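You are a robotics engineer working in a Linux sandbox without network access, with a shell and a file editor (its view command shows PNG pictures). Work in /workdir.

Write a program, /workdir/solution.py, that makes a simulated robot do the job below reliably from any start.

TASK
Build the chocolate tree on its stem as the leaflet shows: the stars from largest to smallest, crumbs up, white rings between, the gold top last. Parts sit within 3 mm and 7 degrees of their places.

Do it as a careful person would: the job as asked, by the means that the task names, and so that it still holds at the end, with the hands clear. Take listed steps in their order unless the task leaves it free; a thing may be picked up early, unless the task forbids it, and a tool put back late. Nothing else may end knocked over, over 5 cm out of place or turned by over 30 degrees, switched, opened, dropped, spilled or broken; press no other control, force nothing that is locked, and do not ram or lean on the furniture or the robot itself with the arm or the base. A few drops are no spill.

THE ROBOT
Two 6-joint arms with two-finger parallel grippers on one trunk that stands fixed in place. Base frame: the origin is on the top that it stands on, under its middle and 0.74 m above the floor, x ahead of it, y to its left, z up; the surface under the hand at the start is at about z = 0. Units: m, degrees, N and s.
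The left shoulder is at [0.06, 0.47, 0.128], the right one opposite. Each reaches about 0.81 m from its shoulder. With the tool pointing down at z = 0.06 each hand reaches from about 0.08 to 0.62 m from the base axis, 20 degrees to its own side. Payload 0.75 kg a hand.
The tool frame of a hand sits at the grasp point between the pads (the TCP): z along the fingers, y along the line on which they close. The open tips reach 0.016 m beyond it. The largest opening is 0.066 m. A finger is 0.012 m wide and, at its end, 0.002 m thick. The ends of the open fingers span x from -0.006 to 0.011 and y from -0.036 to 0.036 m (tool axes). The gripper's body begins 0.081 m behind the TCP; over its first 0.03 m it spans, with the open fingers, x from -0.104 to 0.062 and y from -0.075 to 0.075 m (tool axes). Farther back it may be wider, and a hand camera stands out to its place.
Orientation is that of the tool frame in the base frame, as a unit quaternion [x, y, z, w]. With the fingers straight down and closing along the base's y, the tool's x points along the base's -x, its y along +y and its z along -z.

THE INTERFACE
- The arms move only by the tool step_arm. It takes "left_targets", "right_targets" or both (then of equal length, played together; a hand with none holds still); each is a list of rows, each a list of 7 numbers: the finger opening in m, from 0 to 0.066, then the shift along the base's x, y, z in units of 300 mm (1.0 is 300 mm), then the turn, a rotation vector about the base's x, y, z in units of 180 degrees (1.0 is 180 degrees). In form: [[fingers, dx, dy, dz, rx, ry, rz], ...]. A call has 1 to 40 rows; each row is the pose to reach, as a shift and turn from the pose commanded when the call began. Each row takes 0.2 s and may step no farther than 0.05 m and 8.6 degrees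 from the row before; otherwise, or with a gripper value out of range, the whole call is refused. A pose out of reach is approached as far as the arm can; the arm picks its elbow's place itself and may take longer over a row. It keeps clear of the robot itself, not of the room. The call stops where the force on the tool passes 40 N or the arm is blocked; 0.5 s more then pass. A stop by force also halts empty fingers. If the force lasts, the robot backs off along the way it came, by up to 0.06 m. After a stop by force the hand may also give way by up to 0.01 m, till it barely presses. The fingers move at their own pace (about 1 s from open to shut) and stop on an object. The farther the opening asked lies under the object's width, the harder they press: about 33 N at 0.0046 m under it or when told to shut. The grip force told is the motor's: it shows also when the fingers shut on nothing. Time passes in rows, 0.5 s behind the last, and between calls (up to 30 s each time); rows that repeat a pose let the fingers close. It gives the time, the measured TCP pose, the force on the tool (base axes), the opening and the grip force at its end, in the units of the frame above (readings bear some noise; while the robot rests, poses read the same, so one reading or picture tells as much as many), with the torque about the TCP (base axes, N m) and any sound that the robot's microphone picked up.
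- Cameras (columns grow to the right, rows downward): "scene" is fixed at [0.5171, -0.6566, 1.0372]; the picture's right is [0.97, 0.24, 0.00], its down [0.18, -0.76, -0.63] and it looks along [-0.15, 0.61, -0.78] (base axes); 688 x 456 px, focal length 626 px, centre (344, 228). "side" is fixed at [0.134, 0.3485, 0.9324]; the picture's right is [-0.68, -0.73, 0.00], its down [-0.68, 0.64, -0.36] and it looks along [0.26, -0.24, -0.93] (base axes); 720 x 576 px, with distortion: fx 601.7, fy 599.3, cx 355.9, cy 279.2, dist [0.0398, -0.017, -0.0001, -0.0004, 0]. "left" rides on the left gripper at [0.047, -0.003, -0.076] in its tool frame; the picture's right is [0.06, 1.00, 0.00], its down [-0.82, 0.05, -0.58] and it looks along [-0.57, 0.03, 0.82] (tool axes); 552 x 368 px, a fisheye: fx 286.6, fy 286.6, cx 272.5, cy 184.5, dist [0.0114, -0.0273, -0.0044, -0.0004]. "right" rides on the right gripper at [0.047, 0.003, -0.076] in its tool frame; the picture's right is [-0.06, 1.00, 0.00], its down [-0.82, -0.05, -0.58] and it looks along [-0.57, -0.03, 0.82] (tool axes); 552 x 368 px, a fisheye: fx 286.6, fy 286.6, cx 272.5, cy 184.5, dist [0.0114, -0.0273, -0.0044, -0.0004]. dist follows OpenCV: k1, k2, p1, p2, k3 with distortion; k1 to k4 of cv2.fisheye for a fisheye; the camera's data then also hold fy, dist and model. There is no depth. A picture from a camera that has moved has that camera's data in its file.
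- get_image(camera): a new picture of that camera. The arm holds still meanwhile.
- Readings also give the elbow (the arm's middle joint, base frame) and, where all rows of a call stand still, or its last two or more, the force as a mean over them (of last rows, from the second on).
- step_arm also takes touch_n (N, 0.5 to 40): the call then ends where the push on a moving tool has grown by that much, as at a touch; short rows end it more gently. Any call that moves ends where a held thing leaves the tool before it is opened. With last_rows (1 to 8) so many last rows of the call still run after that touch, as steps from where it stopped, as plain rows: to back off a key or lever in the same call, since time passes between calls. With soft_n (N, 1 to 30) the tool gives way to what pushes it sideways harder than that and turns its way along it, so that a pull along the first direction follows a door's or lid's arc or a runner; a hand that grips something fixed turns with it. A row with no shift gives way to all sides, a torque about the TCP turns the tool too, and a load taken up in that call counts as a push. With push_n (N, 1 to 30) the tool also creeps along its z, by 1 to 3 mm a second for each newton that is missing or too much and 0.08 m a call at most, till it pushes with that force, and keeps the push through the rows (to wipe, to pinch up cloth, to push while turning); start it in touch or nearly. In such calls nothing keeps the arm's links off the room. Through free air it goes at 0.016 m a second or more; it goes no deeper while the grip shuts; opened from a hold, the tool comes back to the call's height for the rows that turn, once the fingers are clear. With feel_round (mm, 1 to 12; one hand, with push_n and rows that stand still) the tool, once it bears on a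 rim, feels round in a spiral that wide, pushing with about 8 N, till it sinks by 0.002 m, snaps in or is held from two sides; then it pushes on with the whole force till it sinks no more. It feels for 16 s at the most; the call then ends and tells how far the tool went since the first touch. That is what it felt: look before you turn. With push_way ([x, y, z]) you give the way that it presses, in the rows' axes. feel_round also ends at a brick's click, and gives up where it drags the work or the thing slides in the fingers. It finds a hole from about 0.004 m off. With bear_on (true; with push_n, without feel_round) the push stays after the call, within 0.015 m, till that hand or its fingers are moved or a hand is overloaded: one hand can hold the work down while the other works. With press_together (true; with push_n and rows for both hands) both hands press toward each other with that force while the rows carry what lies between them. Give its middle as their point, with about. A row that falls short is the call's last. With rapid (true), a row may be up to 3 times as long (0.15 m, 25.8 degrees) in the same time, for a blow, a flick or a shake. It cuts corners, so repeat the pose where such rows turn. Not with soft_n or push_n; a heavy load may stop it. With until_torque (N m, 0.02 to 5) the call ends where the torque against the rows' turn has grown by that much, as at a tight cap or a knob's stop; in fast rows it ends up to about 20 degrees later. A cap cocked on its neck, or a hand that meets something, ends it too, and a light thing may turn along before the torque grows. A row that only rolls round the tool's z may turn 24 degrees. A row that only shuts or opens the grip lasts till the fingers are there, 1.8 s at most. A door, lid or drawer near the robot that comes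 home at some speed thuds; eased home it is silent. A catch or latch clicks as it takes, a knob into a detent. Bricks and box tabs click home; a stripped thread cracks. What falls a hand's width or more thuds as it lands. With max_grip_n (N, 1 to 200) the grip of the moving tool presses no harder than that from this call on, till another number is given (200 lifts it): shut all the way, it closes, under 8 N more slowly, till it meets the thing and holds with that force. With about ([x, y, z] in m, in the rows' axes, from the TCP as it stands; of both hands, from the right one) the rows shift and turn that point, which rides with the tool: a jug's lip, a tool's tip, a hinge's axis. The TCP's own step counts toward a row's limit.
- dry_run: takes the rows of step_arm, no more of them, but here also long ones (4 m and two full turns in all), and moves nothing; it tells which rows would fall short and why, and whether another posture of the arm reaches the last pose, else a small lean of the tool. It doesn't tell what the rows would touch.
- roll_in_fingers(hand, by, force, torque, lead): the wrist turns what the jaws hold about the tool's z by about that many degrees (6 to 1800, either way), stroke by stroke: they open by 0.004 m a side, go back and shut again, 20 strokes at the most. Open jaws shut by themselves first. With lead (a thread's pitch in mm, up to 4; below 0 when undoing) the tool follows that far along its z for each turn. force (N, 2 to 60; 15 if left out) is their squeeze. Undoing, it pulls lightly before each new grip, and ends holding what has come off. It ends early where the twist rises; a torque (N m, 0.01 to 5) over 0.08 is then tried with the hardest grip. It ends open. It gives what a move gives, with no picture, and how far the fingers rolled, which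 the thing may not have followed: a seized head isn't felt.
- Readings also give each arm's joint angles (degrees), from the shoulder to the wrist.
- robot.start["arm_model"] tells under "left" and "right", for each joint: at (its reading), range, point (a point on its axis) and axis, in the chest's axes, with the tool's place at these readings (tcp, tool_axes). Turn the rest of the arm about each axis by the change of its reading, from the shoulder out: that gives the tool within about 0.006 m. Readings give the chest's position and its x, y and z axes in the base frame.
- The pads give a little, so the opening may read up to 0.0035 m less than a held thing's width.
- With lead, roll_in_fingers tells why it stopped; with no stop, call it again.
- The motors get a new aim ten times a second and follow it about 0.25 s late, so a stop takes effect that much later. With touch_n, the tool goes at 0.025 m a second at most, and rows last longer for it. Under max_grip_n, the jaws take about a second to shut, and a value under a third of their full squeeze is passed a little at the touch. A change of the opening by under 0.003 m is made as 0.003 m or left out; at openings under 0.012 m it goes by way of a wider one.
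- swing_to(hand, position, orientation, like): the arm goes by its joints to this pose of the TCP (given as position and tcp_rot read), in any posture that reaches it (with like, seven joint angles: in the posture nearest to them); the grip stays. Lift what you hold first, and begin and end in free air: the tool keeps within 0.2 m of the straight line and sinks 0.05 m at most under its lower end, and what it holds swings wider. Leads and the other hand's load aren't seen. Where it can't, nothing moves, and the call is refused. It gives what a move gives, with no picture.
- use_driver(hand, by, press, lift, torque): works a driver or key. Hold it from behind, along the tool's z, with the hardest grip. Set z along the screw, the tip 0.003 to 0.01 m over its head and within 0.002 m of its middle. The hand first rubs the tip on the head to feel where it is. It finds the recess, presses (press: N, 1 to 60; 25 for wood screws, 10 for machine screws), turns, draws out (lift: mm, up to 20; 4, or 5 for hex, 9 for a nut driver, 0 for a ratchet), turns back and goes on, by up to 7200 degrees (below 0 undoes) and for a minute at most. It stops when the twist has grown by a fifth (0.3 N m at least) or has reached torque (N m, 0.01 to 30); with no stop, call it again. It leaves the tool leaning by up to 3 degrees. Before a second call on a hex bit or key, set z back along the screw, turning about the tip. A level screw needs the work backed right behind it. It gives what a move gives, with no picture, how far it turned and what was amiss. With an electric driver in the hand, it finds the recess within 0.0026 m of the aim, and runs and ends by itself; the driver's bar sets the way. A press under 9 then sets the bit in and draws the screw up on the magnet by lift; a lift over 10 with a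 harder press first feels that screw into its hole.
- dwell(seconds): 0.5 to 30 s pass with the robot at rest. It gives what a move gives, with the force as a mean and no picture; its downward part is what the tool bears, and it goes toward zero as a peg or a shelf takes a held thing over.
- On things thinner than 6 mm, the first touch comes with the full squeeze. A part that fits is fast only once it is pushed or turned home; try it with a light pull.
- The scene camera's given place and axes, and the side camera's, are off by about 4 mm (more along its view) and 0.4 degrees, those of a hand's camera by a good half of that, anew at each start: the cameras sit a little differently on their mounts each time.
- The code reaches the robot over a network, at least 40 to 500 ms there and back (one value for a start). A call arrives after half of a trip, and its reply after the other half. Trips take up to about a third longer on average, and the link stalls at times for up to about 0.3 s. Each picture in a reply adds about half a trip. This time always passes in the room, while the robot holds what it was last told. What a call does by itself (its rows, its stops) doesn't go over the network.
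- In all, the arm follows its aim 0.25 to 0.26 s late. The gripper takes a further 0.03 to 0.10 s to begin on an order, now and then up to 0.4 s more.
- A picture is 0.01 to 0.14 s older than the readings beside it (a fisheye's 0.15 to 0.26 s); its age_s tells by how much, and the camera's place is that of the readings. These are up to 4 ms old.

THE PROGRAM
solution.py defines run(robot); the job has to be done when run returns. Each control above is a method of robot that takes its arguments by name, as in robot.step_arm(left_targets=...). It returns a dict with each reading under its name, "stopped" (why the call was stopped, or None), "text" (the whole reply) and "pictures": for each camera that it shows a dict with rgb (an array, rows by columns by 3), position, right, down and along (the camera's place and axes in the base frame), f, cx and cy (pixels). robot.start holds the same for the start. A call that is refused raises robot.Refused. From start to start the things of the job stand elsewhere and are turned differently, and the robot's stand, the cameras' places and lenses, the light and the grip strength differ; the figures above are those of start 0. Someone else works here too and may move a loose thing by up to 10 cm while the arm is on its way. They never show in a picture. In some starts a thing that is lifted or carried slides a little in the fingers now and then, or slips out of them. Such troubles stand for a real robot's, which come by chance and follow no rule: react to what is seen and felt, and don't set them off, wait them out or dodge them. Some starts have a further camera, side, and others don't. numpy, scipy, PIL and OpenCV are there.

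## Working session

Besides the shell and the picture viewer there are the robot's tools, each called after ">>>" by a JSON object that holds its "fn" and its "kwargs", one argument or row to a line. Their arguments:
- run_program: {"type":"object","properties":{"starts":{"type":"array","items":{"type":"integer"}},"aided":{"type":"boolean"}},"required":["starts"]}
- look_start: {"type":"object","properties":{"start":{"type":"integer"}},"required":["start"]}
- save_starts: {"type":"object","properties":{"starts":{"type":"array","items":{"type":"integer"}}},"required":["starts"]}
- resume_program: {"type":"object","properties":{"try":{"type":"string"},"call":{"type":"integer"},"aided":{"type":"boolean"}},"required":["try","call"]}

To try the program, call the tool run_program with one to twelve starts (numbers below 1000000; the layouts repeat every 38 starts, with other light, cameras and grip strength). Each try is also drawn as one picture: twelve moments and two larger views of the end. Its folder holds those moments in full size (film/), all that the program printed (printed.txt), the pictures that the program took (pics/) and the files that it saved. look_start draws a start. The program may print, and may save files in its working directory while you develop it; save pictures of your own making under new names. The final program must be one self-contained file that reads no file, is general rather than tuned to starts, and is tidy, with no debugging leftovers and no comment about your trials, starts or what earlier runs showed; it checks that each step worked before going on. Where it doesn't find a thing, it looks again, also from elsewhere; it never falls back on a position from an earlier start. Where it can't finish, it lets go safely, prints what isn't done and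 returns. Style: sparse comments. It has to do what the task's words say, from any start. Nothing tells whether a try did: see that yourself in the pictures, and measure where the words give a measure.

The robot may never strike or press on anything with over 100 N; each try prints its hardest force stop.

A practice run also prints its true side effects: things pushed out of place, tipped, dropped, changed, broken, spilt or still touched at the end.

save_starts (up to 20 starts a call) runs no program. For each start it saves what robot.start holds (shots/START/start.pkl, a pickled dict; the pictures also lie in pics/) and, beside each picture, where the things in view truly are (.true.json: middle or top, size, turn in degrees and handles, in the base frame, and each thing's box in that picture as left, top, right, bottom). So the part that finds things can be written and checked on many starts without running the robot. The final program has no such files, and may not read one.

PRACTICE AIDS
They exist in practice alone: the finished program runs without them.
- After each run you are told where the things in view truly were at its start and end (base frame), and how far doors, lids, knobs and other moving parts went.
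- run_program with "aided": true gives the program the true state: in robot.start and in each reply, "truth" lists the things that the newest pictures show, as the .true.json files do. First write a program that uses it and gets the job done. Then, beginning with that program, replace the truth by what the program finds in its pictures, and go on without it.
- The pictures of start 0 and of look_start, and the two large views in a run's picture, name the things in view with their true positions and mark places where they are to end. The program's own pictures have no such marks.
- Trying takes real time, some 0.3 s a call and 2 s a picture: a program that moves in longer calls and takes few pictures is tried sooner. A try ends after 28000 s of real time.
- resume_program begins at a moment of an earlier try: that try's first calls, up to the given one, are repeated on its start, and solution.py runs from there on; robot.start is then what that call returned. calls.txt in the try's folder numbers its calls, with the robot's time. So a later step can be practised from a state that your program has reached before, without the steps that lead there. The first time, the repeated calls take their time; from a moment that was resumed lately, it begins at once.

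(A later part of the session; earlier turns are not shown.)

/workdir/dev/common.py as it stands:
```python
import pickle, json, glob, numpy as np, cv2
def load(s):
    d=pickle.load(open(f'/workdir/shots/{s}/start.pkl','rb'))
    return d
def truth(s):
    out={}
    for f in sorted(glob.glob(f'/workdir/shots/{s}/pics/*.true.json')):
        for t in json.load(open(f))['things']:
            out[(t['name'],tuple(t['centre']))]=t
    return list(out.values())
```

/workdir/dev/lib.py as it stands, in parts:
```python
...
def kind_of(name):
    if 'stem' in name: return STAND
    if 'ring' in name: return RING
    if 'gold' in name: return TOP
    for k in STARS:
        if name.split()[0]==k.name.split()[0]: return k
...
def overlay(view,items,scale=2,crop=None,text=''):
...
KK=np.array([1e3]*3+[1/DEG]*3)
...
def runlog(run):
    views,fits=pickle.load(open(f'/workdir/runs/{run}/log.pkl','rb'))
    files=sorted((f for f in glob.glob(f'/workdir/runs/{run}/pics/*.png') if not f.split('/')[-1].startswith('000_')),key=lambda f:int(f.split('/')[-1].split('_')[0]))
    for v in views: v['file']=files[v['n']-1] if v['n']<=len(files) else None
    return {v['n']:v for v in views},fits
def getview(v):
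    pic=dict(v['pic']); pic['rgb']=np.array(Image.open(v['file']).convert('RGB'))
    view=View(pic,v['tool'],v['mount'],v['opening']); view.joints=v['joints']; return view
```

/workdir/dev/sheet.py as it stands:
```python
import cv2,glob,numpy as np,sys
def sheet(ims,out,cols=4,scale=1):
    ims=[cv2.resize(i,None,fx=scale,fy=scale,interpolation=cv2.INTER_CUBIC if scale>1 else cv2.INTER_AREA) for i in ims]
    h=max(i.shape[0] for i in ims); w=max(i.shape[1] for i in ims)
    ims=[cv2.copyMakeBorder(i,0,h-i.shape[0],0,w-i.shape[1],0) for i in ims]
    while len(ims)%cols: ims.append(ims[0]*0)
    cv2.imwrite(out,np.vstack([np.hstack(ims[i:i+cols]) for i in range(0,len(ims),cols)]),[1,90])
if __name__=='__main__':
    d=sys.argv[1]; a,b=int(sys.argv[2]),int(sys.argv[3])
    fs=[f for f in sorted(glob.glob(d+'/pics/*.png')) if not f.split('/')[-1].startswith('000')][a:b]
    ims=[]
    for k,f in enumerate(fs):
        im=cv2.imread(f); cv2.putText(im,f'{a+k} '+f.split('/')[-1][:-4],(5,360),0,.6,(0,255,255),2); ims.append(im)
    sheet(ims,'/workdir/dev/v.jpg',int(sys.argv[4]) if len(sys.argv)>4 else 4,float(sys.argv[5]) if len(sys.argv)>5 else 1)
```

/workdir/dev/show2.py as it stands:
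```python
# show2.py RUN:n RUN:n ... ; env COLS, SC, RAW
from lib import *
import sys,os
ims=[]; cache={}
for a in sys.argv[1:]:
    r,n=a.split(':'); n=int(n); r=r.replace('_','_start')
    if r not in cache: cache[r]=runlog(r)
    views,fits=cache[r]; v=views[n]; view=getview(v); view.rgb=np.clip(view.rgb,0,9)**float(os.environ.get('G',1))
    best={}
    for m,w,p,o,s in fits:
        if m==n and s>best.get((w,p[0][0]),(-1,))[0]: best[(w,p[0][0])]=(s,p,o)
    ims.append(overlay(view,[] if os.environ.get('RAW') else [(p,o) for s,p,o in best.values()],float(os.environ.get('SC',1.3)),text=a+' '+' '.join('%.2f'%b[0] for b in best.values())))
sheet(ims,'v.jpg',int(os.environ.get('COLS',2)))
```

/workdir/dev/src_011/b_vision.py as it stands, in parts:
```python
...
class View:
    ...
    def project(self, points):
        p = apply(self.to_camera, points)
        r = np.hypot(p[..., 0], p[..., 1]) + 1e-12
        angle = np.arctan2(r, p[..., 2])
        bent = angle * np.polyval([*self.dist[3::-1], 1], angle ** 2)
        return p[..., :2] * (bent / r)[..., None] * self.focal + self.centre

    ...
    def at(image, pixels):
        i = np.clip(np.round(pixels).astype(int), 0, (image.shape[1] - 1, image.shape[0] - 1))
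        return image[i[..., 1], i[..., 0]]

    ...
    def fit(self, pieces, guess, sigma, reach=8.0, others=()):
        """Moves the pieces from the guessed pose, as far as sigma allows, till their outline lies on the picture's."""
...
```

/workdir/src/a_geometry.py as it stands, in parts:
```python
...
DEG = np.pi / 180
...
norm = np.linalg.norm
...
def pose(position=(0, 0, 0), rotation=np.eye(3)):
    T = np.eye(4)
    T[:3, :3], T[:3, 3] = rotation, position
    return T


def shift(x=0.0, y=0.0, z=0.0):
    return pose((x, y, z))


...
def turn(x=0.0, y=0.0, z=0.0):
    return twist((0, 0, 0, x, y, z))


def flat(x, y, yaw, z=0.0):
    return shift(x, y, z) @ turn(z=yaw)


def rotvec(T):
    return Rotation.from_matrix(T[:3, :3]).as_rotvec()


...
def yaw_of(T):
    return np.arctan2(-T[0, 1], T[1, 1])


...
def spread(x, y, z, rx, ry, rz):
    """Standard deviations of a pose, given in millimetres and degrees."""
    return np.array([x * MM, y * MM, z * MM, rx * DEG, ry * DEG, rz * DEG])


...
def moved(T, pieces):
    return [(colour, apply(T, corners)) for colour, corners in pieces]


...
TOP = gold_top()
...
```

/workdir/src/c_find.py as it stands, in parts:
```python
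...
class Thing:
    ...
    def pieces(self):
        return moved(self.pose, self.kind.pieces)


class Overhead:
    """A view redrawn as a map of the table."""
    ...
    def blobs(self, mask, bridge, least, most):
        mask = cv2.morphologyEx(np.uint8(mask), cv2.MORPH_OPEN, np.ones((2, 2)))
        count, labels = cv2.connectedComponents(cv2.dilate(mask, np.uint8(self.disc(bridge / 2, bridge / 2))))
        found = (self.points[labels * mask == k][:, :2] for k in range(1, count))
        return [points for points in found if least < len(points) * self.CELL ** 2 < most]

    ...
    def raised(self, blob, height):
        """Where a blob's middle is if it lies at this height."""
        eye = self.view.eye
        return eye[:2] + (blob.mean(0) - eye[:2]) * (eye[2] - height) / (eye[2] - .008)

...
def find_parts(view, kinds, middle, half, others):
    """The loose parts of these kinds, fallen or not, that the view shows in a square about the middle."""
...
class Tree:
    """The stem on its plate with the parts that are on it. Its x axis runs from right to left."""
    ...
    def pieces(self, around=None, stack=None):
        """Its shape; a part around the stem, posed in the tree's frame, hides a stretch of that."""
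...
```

```bash
cd /workdir/dev; python3 - <<'E'
from lib import *
for r,calls in (('012_start3',(228,495,270,271,272)),('012_start14',(75,243))):
    views,fits=runlog(r)
    print(r,[(n,v['call']) for n,v in views.items() if any(0<=c-v['call']<=8 for c in calls)])
E
sed -n '/TEST medium/,/TEST small/p' ../runs/012_start3/log.txt | head -16 | cut -c1-150;  sed -n '/TEST largest/,/TEST large /p' ../runs/012_start14/log.txt | head -8 | cut -c1-150
```

```text
012_start3 [(50, 222), (51, 228), (60, 264), (61, 267), (108, 489), (109, 492), (110, 495)]
012_start14 [(20, 68), (21, 71), (22, 73), (23, 75), (55, 235), (56, 238), (57, 243)]
  656 TEST medium star
  656 PLAN call 255 medium star left 0.016 tilt -32 cost 6.2 [157.  301.8] [ 245.7  122.5   44.1 -116.6   28.4 -103.7] FALLEN
  691    settle [ 0.5  0.4 -0.5 -0.2 -0.2 -0.2]
  691    #60 take_hold c1 n300 s0.78 [-0.5 -0.3  0.2  0.1 -0.5 -0.1]
  696    settle [ 0.4 -0.   0.5  0.2 -0.1  0. ]
  696    #61 take_hold c1 n296 s0.75 [-0.  -0.1 -0.1 -0.1  0.3  0.1]
  698    grip 0.026 0.0259 0.0 [-0.4  0.4 -0.5  0.1 -0.  -0.1]
  700    sink True 2 [ 0.1 -1.   0.2] F [ 1.6 -2.2  9.2]
  702    grip 0.0 0.0148 25.2 [-4.5 -1.1  0.3 -0.1  0.4 -0.3]
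  704 TRUTH medium chocolate star [158. 303.  38.] -84.0 2
  706 STOPPED call 273 stopped in row 5 (left hand): the held thing left the tool; the commanded pose is now the measured one
  706 TRUTH medium chocolate star [159. 287.   6.] -69.0 0
  706 TROUBLE call 273 the left arm stopped: stopped in row 5 (left hand): the held thing left the tool; the commanded pose is now the measured one
  706 TEST release [156.  304.7 132.1   1.6   0.1 -79.7] mid [156.1 304.5 137.1] [(array([159., 287.,   6.]), -69.0, 0)]
  707    grip 0.027999999999999997 0.0281 0.2 [ 0.  -0.   0.   0.1 -0.1  0.1]
  711    grip 0.066 0.0659 0.1 [-0.  -0.1  0.3 -0.1  0.   0.1]
  165 TEST largest star
  165 PLAN call 63 largest star left 0.016 tilt -32 cost 6.0 [229.2 152.6] [  85.9  115.    54.5  -24.6  119.5 -168.4] FALLEN
  219    settle [-0.2 -0.6  1.1 -0.1  0.1  0.1]
  219    #21 take_hold c1 n340 s0.50 [-0.9  0.5  5.6  6.  10.8  0.1]
  222    settle [ 0.3  0.1 -0.5 -0.  -0.  -0.5]
  222    #22 take_hold c1 n377 s0.74 [  0.8  -0.5  -4.9  -6.1 -11.   -0.1]
  226    settle [-0.1  0.2 -0.2  0.   0.2  0.4]
  226    #23 take_hold c1 n335 s0.49 [-0.9  0.8  5.2  6.5 10.9  0.1]
```

```bash
cd /workdir/dev; G=.7 SC=1.2 python3 show2.py 012_3:51 012_3:110 012_3:61 012_14:21 012_14:22 012_14:57
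```

```text
(no output)
```

View /workdir/dev/v.jpg

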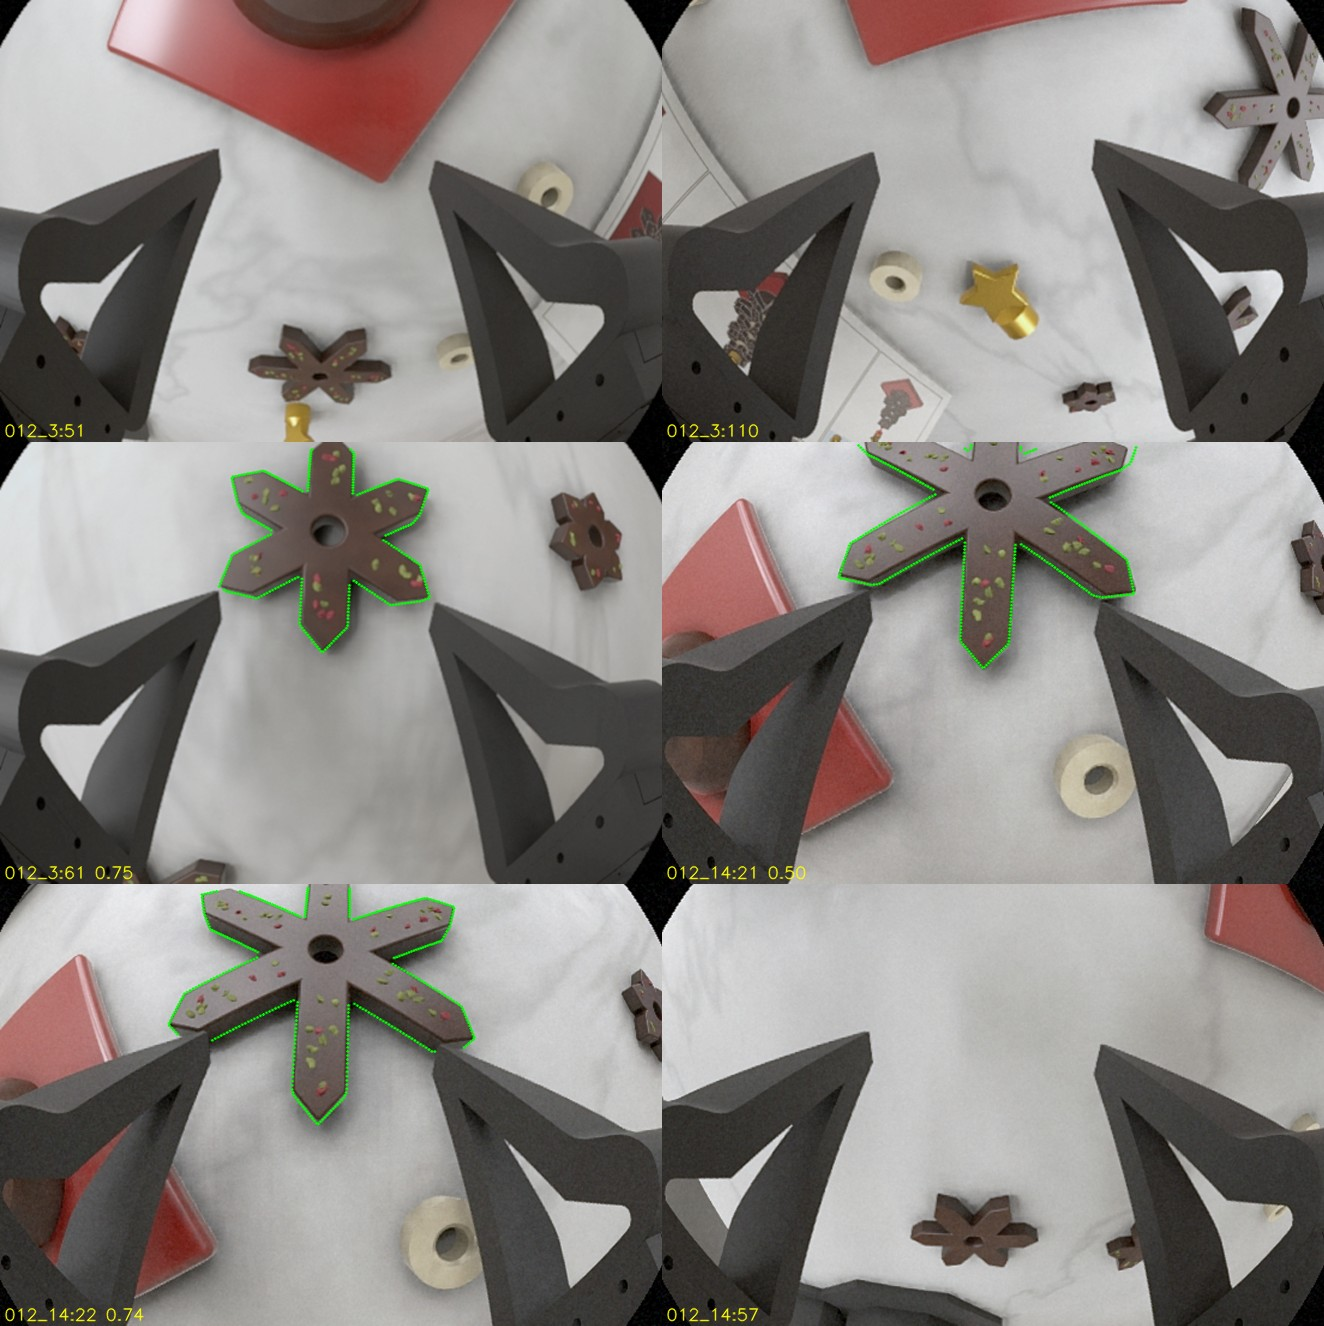

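```bash
cd /workdir/dev; cat > t11.py <<'E'
from lib import *
import sys,time
def p6(T): return np.round(np.r_[T[:3, 3], rotvec(T @ turn(z=-yaw_of(T)))[:2], yaw_of(T)] * KK)
for r in sys.argv[2:]:
    views,fits=runlog(r)
    for n,v in views.items():
        for t in v['truth'] or []:
            k=kind_of(t['name'])
            if k and k.name.split()[-1]==sys.argv[1] and 20<t['tilt']<160 and t['centre'][2]<.025 and not v['held']:
                view=getview(v); c=np.array(t['centre']); d=c-view.eye; px=view.project(c)
                if view.at(view.blocked,px) or norm(d[:2])>-1.5*d[2]: continue
                t0=time.time(); tree=Tree(); tree.pose=v['tree']
                f=[x for x in find_parts(view,[k],c,.1,moved(tree.pose,tree.pieces())) if norm(x.pose[:2,3]-c[:2])<.03]
                print(r,n,'d%.0f a%.0f'%(norm(d)*1e3,np.degrees(np.arctan2(norm(d[:2]),-d[2]))),t['yaw'],t['tilt'],[(x.kind.fallen,round(x.score,2),p6(x.pose)[2:]) for x in f],'%.1fs'%(time.time()-t0))
E
python3 t11.py top 012_start3 012_start14 | sed 's/array//g'; python3 t11.py ring 012_start3 012_start14 | sed 's/array//g'
```

```text
012_start3 103 d483 a39 -170.0 100 [(False, 0.86, ([1., 0., 0., 8.]))] 0.2s
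012_start3 104 d424 a28 -170.0 100 [(False, 0.95, ([-3., 24.,  4.,  2.]))] 0.2s
012_start3 105 d387 a14 -170.0 100 [] 0.2s
012_start3 106 d378 a9 -170.0 100 [] 0.2s
012_start3 107 d671 a56 -170.0 100 [] 0.2s
012_start3 108 d583 a50 -170.0 100 [] 0.2s
012_start3 109 d503 a42 -170.0 100 [] 0.2s
012_start3 110 d194 a47 -170.0 100 [] 0.3s
012_start3 111 d483 a39 -170.0 100 [(False, 0.81, ([1., 0., 0., 8.]))] 0.2s
012_start3 112 d425 a28 -170.0 100 [(False, 0.62, ([  1.,   0.,  -0., 148.]))] 0.2s
012_start3 113 d388 a14 -170.0 100 [] 0.3s
012_start3 114 d378 a8 -170.0 100 [] 0.2s
012_start3 115 d671 a56 -170.0 100 [(True, 0.63, ([  3.,  -0.,   0., 118.]))] 0.2s
012_start3 116 d583 a50 -170.0 100 [] 0.2s
012_start3 117 d505 a42 -170.0 100 [] 0.2s
012_start3 118 d471 a35 -170.0 100 [] 0.2s
012_start3 119 d404 a19 -170.0 100 [] 0.2s
012_start3 120 d393 a14 -170.0 100 [(True, 0.7, ([  3.,  -7.,  31., -68.]))] 0.2s
012_start3 121 d413 a20 -170.0 100 [] 0.2s
012_start3 122 d422 a25 -170.0 100 [] 0.2s
012_start3 125 d504 a41 -170.0 100 [] 0.2s
012_start14 133 d436 a34 -81.0 76 [(True, 0.9, ([  5., -14.,  -7., -85.]))] 0.2s
012_start14 135 d380 a19 -81.0 76 [(True, 1.0, ([  6., -22.,  -7., -82.]))] 0.2s
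012_start14 138 d654 a56 -81.0 76 [] 0.0s
012_start14 139 d567 a51 -81.0 76 [(True, 0.72, ([ -1.,  -0.,  -0., -82.]))] 0.2s
012_start14 143 d372 a5 -81.0 76 [(True, 0.77, ([  2.,   0.,  -0., -83.]))] 0.2s
012_start14 147 d545 a46 -81.0 76 [(True, 0.78, ([ -2.,  -0.,   0., -78.]))] 0.2s
012_start14 148 d647 a55 -81.0 76 [(True, 0.74, ([ -2.,  -0.,  -0., -81.]))] 0.2s
012_start14 149 d158 a3 -81.0 76 [(True, 0.96, ([  8., -21.,  -0., -82.]))] 0.4s
012_start14 150 d164 a15 -81.0 76 [(True, 0.97, ([  9., -21.,  -5., -82.]))] 0.4s
012_start14 151 d128 a25 -81.0 76 [(True, 0.9, ([  8., -23.,  -2., -83.]))] 0.4s
012_start3 87 d514 a43 164.0 90 [(False, 1.0, ([ 1.,  0., -0.,  0.]))] 0.1s
012_start3 88 d440 a33 164.0 90 [(False, 1.0, ([ -2.,  19., -11.,   2.]))] 0.2s
012_start3 89 d392 a19 164.0 90 [(True, 1.0, ([-0.,  0., -0., 72.]))] 0.2s
012_start3 90 d369 a3 164.0 90 [(True, 1.0, ([-0., -0., -0., 75.]))] 0.1s
012_start3 91 d625 a54 164.0 90 [(False, 1.0, ([ 3., 10.,  1., -0.]))] 0.1s
012_start3 92 d540 a47 164.0 90 [(False, 1.0, ([ 1.,  0.,  0., -0.]))] 0.1s
012_start3 93 d467 a38 164.0 90 [(True, 1.0, ([ 1., -0., -0., 71.]))] 0.2s
012_start3 94 d160 a21 164.0 90 [(True, 1.0, ([-0.,  0., -0., 75.]))] 0.2s
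012_start3 95 d170 a1 164.0 90 [(True, 1.0, ([ 2., -0.,  0., 75.]))] 0.1s
012_start3 96 d129 a2 164.0 90 [(True, 1.0, ([ 0.,  0., -0., 75.]))] 0.2s
012_start14 110 d602 a53 -85.0 90 [(True, 0.87, ([ 3.,  0., -0.,  6.]))] 0.1s
012_start14 111 d517 a46 -85.0 90 [(True, 1.0, ([-2., -0.,  0.,  4.]))] 0.1s
012_start14 112 d447 a36 -85.0 90 [(True, 1.0, ([-1., -0., -0.,  4.]))] 0.1s
012_start14 113 d452 a36 -85.0 90 [(True, 0.95, ([ 0., -0., -0.,  4.]))] 0.1s
012_start14 114 d400 a23 -85.0 90 [(True, 1.0, ([-0., -0., -0.,  1.]))] 0.1s
012_start14 115 d370 a9 -85.0 90 [(True, 0.96, ([-1.,  0., -0.,  3.]))] 0.0s
012_start14 118 d465 a37 -85.0 90 [(True, 1.0, ([-1., -0.,  0.,  1.]))] 0.0s
012_start14 120 d491 a40 -85.0 90 [(True, 0.89, ([ 1., -0.,  0., 14.]))] 0.1s
012_start14 122 d381 a10 -85.0 90 [(True, 1.0, ([-0.,  0., -0.,  4.]))] 0.1s
012_start14 123 d400 a19 -85.0 90 [(True, 1.0, ([-1., -0., -0.,  3.]))] 0.0s
012_start14 124 d427 a28 -85.0 90 [(True, 1.0, ([-0., -0.,  0.,  2.]))] 0.1s
012_start14 125 d166 a1 -85.0 90 [(True, 1.0, ([ 2., -0.,  0.,  4.]))] 0.1s
012_start14 126 d124 a4 -85.0 90 [(True, 1.0, ([ 2., -0.,  0.,  4.]))] 0.1s
```

```bash
cd /workdir/dev; cat > t12.py <<'E'
from lib import *
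ims=[]
for r,n,tilt in (('012_start3',110,100),('012_start3',106,100),('012_start14',151,76),('012_start14',149,76)):
    views,fits=runlog(r); v=views[n]; view=getview(v)
    t=[t for t in v['truth'] if 'gold' in t['name']][0]; c=np.array(t['centre'])
    o=Overhead(view,c,.1); bl=o.blobs(o.gold,.008,.0003,.004); print(r,n,c,[(len(b),b.mean(0)) for b in bl])
    xy=o.raised(bl[0],c[2])
    best=max((view.fit(TOP.pieces,flat(*xy,y*DEG,c[2])@turn(y=tilt*DEG)@turn(z=ro*DEG)@shift(z=-.0255),spread(5,5,5,10,10,10),10) for y in range(0,360,30) for ro in (0,60,90,120)),key=lambda f:f.score)
    T=best.pose; M=T@shift(z=.0255); print(best.score,best.points,'mid',M[:3,3]*1e3,'up in part frame',T[2,:3],'axis yaw',np.degrees(np.arctan2(T[1,2],T[0,2])))
    ims.append(overlay(view,[(moved(T,TOP.pieces),[])],4 if n!=106 else 4,crop=(view.project(M[:3,3]),75)))
sheet(ims,'v.jpg',2)
E
python3 t12.py
```

```text
012_start3 110 [0.3  0.17 0.01] [(370, array([0.3 , 0.18]))]
0.967391304347826 92 mid [293.29 171.28  12.67] up in part frame [ 0.05  0.99 -0.16] axis yaw -77.46412460191307
012_start3 106 [0.3  0.17 0.01] [(230, array([0.3 , 0.18]))]
0.94 50 mid [296.71 174.19  13.78] up in part frame [-0.12  0.98 -0.18] axis yaw -78.18688530351099
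012_start14 151 [0.12 0.26 0.02] [(193, array([0.13, 0.26]))]
0.9078947368421053 152 mid [126.79 258.23  18.1 ] up in part frame [-0.97 -0.02  0.22] axis yaw -82.44585319373256
012_start14 149 [0.12 0.26 0.02] [(184, array([0.13, 0.27]))]
0.7637795275590551 127 mid [127.15 259.    22.68] up in part frame [-0.87 -0.    0.49] axis yaw -81.9734134803962
```

View /workdir/dev/v.jpg

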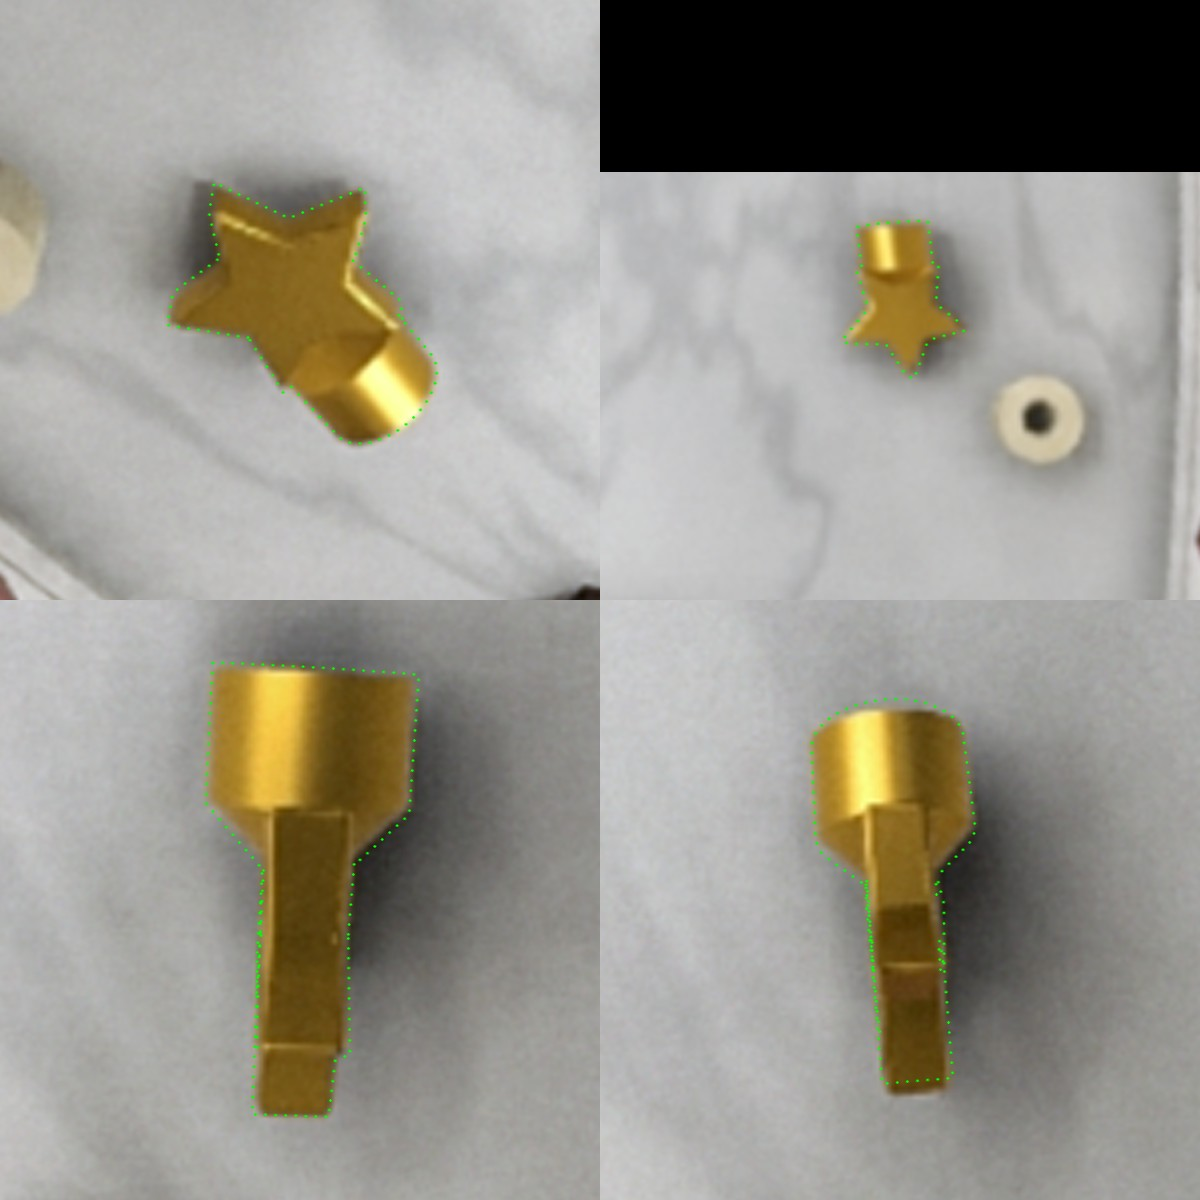

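```bash
cd /workdir; ls; wc -l src/*; cat dev/build.sh; cat src/a_geometry.py
```

```text
__pycache__
dev
pics
runs
shots
solution.py
src
start0
  220 src/a_geometry.py
  163 src/b_vision.py
  205 src/c_find.py
  230 src/d_arm.py
  570 src/e_job.py
  162 src/z_debug.py
 1550 total
#!/bin/bash
cd /workdir/src
if [ "$1" = final ]; then cat [a-y]_*.py > ../solution.py; else cat [a-z]_*.py > ../solution.py; fi
python3 -m py_compile ../solution.py && wc -l ../solution.py
"""Builds the chocolate tree: each part is found, gripped and threaded under the eye of a hand camera."""
from dataclasses import dataclass
from itertools import product

import cv2
import numpy as np
from scipy.ndimage import gaussian_filter1d
from scipy.optimize import least_squares
from scipy.spatial import ConvexHull
from scipy.spatial.transform import Rotation

MM = 0.001
DEG = np.pi / 180
inv = np.linalg.inv
norm = np.linalg.norm


# ---------------------------------------------------------------- geometry

def pose(position=(0, 0, 0), rotation=np.eye(3)):
    T = np.eye(4)
    T[:3, :3], T[:3, 3] = rotation, position
    return T


def shift(x=0.0, y=0.0, z=0.0):
    return pose((x, y, z))


def twist(x):
    return pose(x[:3], cv2.Rodrigues(np.array(x[3:], float))[0])


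def turn(x=0.0, y=0.0, z=0.0):
    return twist((0, 0, 0, x, y, z))


def flat(x, y, yaw, z=0.0):
    return shift(x, y, z) @ turn(z=yaw)


def rotvec(T):
    return Rotation.from_matrix(T[:3, :3]).as_rotvec()


def gap(a, b):
    """The shift and the turn, in base axes, that take pose a to pose b."""
    return np.r_[b[:3, 3] - a[:3, 3], rotvec(b @ inv(a))]


def apply(T, points):
    return points @ T[:3, :3].T + T[:3, 3]


def wrap(angle, period=2 * np.pi):
    return (angle + period / 2) % period - period / 2


def yaw_of(T):
    return np.arctan2(-T[0, 1], T[1, 1])


def lean_of(T):
    return np.arccos(np.clip(T[2, 2], -1, 1))


def apart(a, b):
    return norm(a[:2, 3] - b[:2, 3])


def spread(x, y, z, rx, ry, rz):
    """Standard deviations of a pose, given in millimetres and degrees."""
    return np.array([x * MM, y * MM, z * MM, rx * DEG, ry * DEG, rz * DEG])


# ---------------------------------------------------------------- the things, as convex pieces

TABLE, CHOCOLATE, RED, WHITE, GOLD, BLACK = range(6)
FINGERTIP = np.array([.0037, 0, .017])
OPEN = .066
STEM_TIP = .146
DOME_TOP = .030


def lathe(profile, sides=36):
    a = np.linspace(0, 2 * np.pi, sides, endpoint=False)
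    return np.vstack([np.c_[r * np.cos(a), r * np.sin(a), np.full(sides, z)] for r, z in profile])


def prism(outline, low, high):
    return np.array([(x, y, z) for z in (low, high) for x, y in outline])


def moved(T, pieces):
    return [(colour, apply(T, corners)) for colour, corners in pieces]


def corners_of(pieces):
    return np.vstack([corners for _, corners in pieces])


class Obstacles:
    def __init__(self, pieces):
        planes = [np.unique(ConvexHull(corners).equations.round(5), axis=0) for _, corners in pieces]
        self.planes, self.firsts = np.vstack(planes), np.cumsum([0, *map(len, planes[:-1])])

    def room(self, points):
        """How far the points stay clear of the pieces, at least."""
        return np.maximum.reduceat(self.planes[:, :3] @ points.T + self.planes[:, 3:], self.firsts).min()


@dataclass(eq=False)
class Grip:
    pinch: tuple    # where the fingertips go, in the part's frame
    width: float    # of the part there
    opening: float
    tilts: tuple    # of the hand, best first
    cost: float = 0.0
    heading: float = 0.0
    last_tilt: float = 0.0  # from which a fallen part, let go, settles right way up


@dataclass(eq=False)
class Kind:
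    name: str
    pieces: list
    radius: float
    height: float
    period: float = 0.0     # it looks the same after this turn; 0 if round
    grips: tuple = ()
    fallen: bool = False


def star(name, radius, *grips):
    shoulder = radius - .009
    bar = prism([(radius, 0), (shoulder, .008), (-shoulder, .008),
                 (-radius, 0), (-shoulder, -.008), (shoulder, -.008)], 0, .010)
    pieces = [(CHOCOLATE, apply(turn(z=k * 60 * DEG), bar)) for k in range(3)]
    return Kind(name + ' star', pieces, radius, .0108, 60 * DEG, grips)


def by_arm(distance, *tilts):
    return Grip((-distance, 0, .002), .016, .028, tilts)


def by_notches(width, cost=0.0):
    return Grip((0, 0, .002), width, min(OPEN, width + .019), (-8, 0, 8, 16), cost)


def fallen(kind, lying, period, *grips):
    pieces = moved(lying, kind.pieces)
    corners = corners_of(pieces)
    return Kind(kind.name, pieces, norm(corners[:, :2], axis=1).max(), corners[:, 2].max(), period, grips, True)


def flipped(kind, x, width, opening, last_tilt):
    return fallen(kind, np.eye(4), kind.period, Grip((x, 0, .004), width, opening, (-32, -22), last_tilt=last_tilt))


def gold_top():
    point = np.array([(x, y, z) for y in (-.0044, .0044)
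                      for x, z in ((0, 0), (.006, .0083), (0, .0206), (-.006, .0083))])
    pieces = [(GOLD, lathe([(.011, 0), (.011, .015), (.0045, .022)]))]
    pieces += [(GOLD, apply(shift(z=.030) @ turn(y=k * 72 * DEG), point)) for k in range(5)]
    return Kind('gold top', pieces, .020, .051, 180 * DEG, (Grip((0, 0, .025), .009, .030, (-8, 0, 8, 16)),))


def stem(low, high=STEM_TIP):
    heights = [z for z in (low, .140, high) if low <= z <= high]
    profile = [(np.interp(z, (.140, STEM_TIP), (.005, .002)), z) for z in heights]
    return [(CHOCOLATE, lathe(profile, 20))] if high > low + .002 else []


def fingers(opening, length=1.0):
    """The fingers in the tool frame, from their tips back; the root covers all that lies behind it."""
    tip = np.array([(8.5, 0, 17), (8.5, 3, 17), (-1.1, 0, 17), (-1.1, 3, 17)])
    root = np.array([(24.5, 7.4, -60), (24.5, 33.8, -60), (-28.6, 7.4, -60), (-28.6, 90, -60)])
    wedge = np.vstack([tip, tip + (root - tip) * length]) * MM + (0, opening / 2, 0)
    return [(BLACK, wedge), (BLACK, wedge * (1, -1, 1))]


STAND = Kind('stem', [(RED, prism([(.065, .065), (-.065, .065), (-.065, -.065), (.065, -.065)], .001, .010)),
                      (CHOCOLATE, lathe([(.034, .010), (.034, .0155), (.025, .0290)]))], .092, .010, 90 * DEG)

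# The leaflet is known by its two red prints; its frame is at the middle of its foot.
LEAFLET_SLOPE = 63 * DEG
LEAFLET = Kind('leaflet', moved(turn(y=-LEAFLET_SLOPE), [
    (RED, prism([(.0185, -.155), (.0875, -.155), (.0875, -.0865), (.0185, -.0865)], 0, .0001)),
    (RED, prism([(.035, .076), (.0185, .036), (.041, .0075), (.054, .045)], 0, .0001))]), .21, .265)
LEAFLET_BULK = [(WHITE, np.array([(x, y, z) for y in (-.213, .213)
                                  for x, z in ((-.004, 0), (.133, .268), (.2, .268), (.2, 0))]))]
TRUNK_AND_SHOULDERS = [(BLACK, lathe([(radius, 0), (radius, top)], 16) + (x, y, 0)) for x, y, radius, top in (
    (0, 0, .058, .08), (-.02, 0, .035, 1), (.06, .47, .11, .02), (.06, .47, .085, .2),
    (.06, -.47, .11, .02), (.06, -.47, .085, .2))]

LARGEST = star('largest', .058, by_arm(.042, 13, 20), by_notches(.056, 2))
LARGE = star('large', .050, by_arm(.037, 11, 20), by_notches(.056, 2))
MEDIUM = star('medium', .042, by_arm(.032, 4, 12, 20), by_notches(.056, 2))
SMALL = star('small', .034, by_notches(.052))
SMALLEST = star('smallest', .027, by_notches(.043))
STARS = (LARGEST, LARGE, MEDIUM, SMALL, SMALLEST)
RING = Kind('white ring', [(WHITE, lathe([(.014, 0), (.014, .012)]))], .014, .012,
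            grips=(Grip((0, 0, .0035), .028, .042, (-6, 0, 8, 16, 26)),))
TOP = gold_top()

FALLEN = {
    LARGEST: flipped(LARGEST, .040, .016, .028, 90),
    LARGE: flipped(LARGE, .034, .016, .028, 90),
    MEDIUM: flipped(MEDIUM, .029, .016, .026, 88),
    SMALL: flipped(SMALL, .013, .058, OPEN, 80),
    SMALLEST: flipped(SMALLEST, .010, .046, .062, 80),
    RING: fallen(RING, shift(-.006, 0, .014) @ turn(y=90 * DEG), 180 * DEG,
                 Grip((0, 0, .011), .028, .042, (-22, -10, 2), last_tilt=46)),
    TOP: fallen(TOP, shift(-.020, 0, .0135) @ turn(y=100 * DEG), 360 * DEG,
                Grip((-.012, 0, .009), .023, .044, (-32, -24, 0), last_tilt=56),
                Grip((-.012, 0, .009), .023, .044, (45,), cost=1, heading=180, last_tilt=-40))}

# The leaflet's order, each part with its turn against the plate's left-right axis.
ORDER = [(LARGEST, 0), (RING, 0), (LARGE, 30), (RING, 0), (MEDIUM, 0),
         (RING, 0), (SMALL, 30), (RING, 0), (SMALLEST, 0), (TOP, 0)]
```

```bash
cd /workdir; cat src/b_vision.py
```

```text
# ---------------------------------------------------------------- pictures

SHADES = np.array([(1, 1, 1), (.10, .06, .06), (.50, .05, .06), (1.0, .95, .65), (.55, .30, .03), (.04, .04, .04)])


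def yellowness(rgb):
    return rgb @ (1, .6, -1.6) / (rgb[..., 0] + .03)


def contrast(inner, outer, fine):
    """Weights on linear RGB and on yellowness that rise by about one from the outer colour to the inner."""
    pair = {inner, outer}
    step = np.r_[SHADES[inner] - SHADES[outer], yellowness(SHADES[inner]) - yellowness(SHADES[outer])]
    weights = step * (1, 1, 1, 0)
    if pair == {WHITE, TABLE} and fine:
        weights = np.array([1, .6, -1.6, 0])
    elif pair in ({WHITE, TABLE}, {GOLD, TABLE}):
        weights = np.array([0, 0, 0, 1])
    elif pair == {RED, TABLE}:
        weights = np.array([.4, -1, -.3, 0])
    elif pair == {CHOCOLATE, RED}:
        weights = np.array([1, -.5, -.5, 0])
    return weights / (weights @ step)


CONTRAST = {fine: np.array([[contrast(a, b, fine) if a != b else np.zeros(4) for b in range(6)] for a in range(6)])
            for fine in (False, True)}


@dataclass
class Fit:
    pose: np.ndarray
    score: float    # share of the expected outline that was found
    points: int


class View:
    """A fisheye picture, balanced to the table's white, and the pose it was taken from."""

    def __init__(self, picture, tool, mount, opening):
        self.focal = np.array([picture['f'], picture.get('fy', picture['f'])])
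        self.centre = np.array([picture['cx'], picture['cy']])
        self.dist = picture['dist']
        rgb = np.asarray(picture['rgb'], np.float32)
        blue = rgb[..., 2]
        low, high = np.percentile(blue, (75, 95))
        self.rgb = rgb / rgb[(blue >= low) & (blue <= high)].mean(0)
        self.linear = self.rgb ** 2.2
        rows, cols = np.indices(blue.shape)
        self.rim = np.hypot(cols - self.centre[0], rows - self.centre[1]) > 275
        self.rim[:2] = self.rim[-2:] = self.rim[:, :2] = self.rim[:, -2:] = True
        self.mount, self.opening = mount, opening
        self.stand_at(tool)

    def stand_at(self, tool):
        self.tool = tool
        self.eye = (tool @ self.mount)[:3, 3]
        self.to_camera = inv(tool @ self.mount)
        self.blocked = self.rim.astype(np.uint8)
        for _, corners in moved(tool, fingers(self.opening)):
            self.paint(self.blocked, self.outline(corners)[1], 1)

    def project(self, points):
        p = apply(self.to_camera, points)
        r = np.hypot(p[..., 0], p[..., 1]) + 1e-12
        angle = np.arctan2(r, p[..., 2])
        bent = angle * np.polyval([*self.dist[3::-1], 1], angle ** 2)
        return p[..., :2] * (bent / r)[..., None] * self.focal + self.centre

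    def outline(self, corners, step=2.5):
        """Points along a convex piece's outline: in space, in the picture, and their outward normals."""
        rays = corners - self.eye
        ahead = (rays / norm(rays, axis=1)[:, None]).mean(0)
        across = np.cross(self.to_camera[1, :3], ahead)
        plane = np.c_[rays @ across, rays @ np.cross(ahead, across)] / np.maximum(rays @ ahead, 1e-4)[:, None]
        order = cv2.convexHull(plane.astype(np.float32), returnPoints=False)[:, 0]
        hull = corners[np.r_[order, order[0]]]
        length = np.r_[0, np.cumsum(norm(np.diff(self.project(hull), axis=0), axis=1))]
        count = max(12, int(length[-1] / step))
        t = np.interp((np.arange(count) + .5) * length[-1] / count, length, np.arange(len(hull)))
        i = t.astype(int)
        side = hull[i + 1] - hull[i]
        points = hull[i] + side * (t - i)[:, None]
        pixels = self.project(points)
        along = self.project(points + side * 1e-3) - pixels
        return points, pixels, np.c_[along[:, 1], -along[:, 0]] / (norm(along, axis=1)[:, None] + 1e-12)

    @staticmethod
    def paint(image, pixels, value):
        cv2.fillPoly(image, [np.round(pixels * 16).astype(np.int32)], int(value), shift=4)

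    @staticmethod
    def at(image, pixels):
        i = np.clip(np.round(pixels).astype(int), 0, (image.shape[1] - 1, image.shape[0] - 1))
        return image[i[..., 1], i[..., 0]]

    def expected_edges(self, pieces, others, fine=True):
        """The parts of the pieces' outline that show against another colour."""
        scene = pieces + others
        outlines = [self.outline(corners) for _, corners in scene]
        order = np.argsort([corners[:, 2].mean() for _, corners in scene])
        layers = np.zeros(self.rim.shape, np.uint8)
        for layer, k in enumerate(order, 1):
            self.paint(layers, outlines[k][1], layer)
        layers[self.blocked > 0] = len(scene) + 1
        colours = np.array([TABLE, *(scene[k][0] for k in order), BLACK])
        found = []
        for layer, k in enumerate(order, 1):
            if k < len(pieces):
                points, pixels, normals = outlines[k]
                inner, near, far = (self.at(layers, pixels + d * normals) for d in (-2, 1.5, 4))
                keep = ((near < layer) & (far < layer) & (colours[near] == colours[far])
                        & (colours[near] != scene[k][0]) & (colours[inner] == scene[k][0]))
                weights = CONTRAST[fine][scene[k][0], colours[near[keep]]]
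                found.append((points[keep], pixels[keep], normals[keep], weights))
        return [np.concatenate(column) for column in zip(*found)]

    def find_edges(self, pixels, normals, weights, reach):
        """How far out along each normal the edge lies, and how strong it is."""
        t = np.arange(-reach - 2.5, reach + 2.6, .5)
        line = pixels[:, None] + normals[:, None] * t[:, None]
        sideways = (normals[:, ::-1] * (-1, 1))[:, None]
        colours = sum(cv2.remap(self.linear, np.float32(line + k * sideways), None, cv2.INTER_LINEAR,
                                borderMode=cv2.BORDER_REPLICATE) for k in (-1, 0, 1)) / 3

        def fall(values):
            """Sharp steps count; a shadow's soft edge does not."""
            sharp, soft = (gaussian_filter1d(values, blur, axis=1, order=1, mode='nearest') for blur in (1.6, 6))
            return 3 * (soft - sharp)

        brightness = np.maximum(gaussian_filter1d(colours[..., 0], 8, axis=1), .15)
        slope = fall(np.einsum('ijk,ik->ij', colours, weights[:, :3])) / brightness
        slope += fall(yellowness(colours) * weights[:, 3:])
        slope[self.at(self.blocked, line) > 0] = 0
        slope, t = slope[:, 4:-4], t[4:-4]
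        peak = 1 + np.argmax((slope * np.exp(-.3 * (t / reach) ** 2))[:, 1:-1], axis=1)
        before, top, after = (slope[np.arange(len(peak)), peak + k] for k in (-1, 0, 1))
        return t[peak] + np.clip(.25 * (before - after) / np.minimum(before - 2 * top + after, -1e-9), -.5, .5), top

    def fit(self, pieces, guess, sigma, reach=8.0, others=()):
        """Moves the pieces from the guessed pose, as far as sigma allows, till their outline lies on the picture's."""
        x = np.zeros(6)
        reaches = [*np.geomspace(reach, 2.5, 2 + int(np.log(reach / 2.5) / .35)), 2.5]
        for reach in reaches:
            T = guess @ twist(x)
            points, pixels, normals, weights = self.expected_edges(moved(T, pieces), list(others), reach < 3)
            if len(points) < 8:
                return Fit(guess, 0.0, 0)
            offsets, strength = self.find_edges(pixels, normals, weights, reach)
            edges, points = pixels + normals * offsets[:, None], apply(inv(T), points)

            def misses(x):
                return ((self.project(apply(guess @ twist(x), points)) - edges) * normals).sum(1)

            slopes = np.column_stack([(misses(x + 1e-6 * e) - misses(x)) / 1e-6 for e in np.eye(6)])
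            for _ in range(3):
                miss = misses(x)
                trust = np.clip(strength / .15, 0, 1) / (1 + (miss / max(.7, reach / 4)) ** 2)
                x = x - np.linalg.solve(slopes.T @ (slopes * trust[:, None]) + np.diag(sigma ** -2.0),
                                        slopes.T @ (trust * miss) + x / sigma ** 2)
        return Fit(guess @ twist(x), float(np.mean((abs(misses(x)) < 1) & (strength > .06))), len(points))
```

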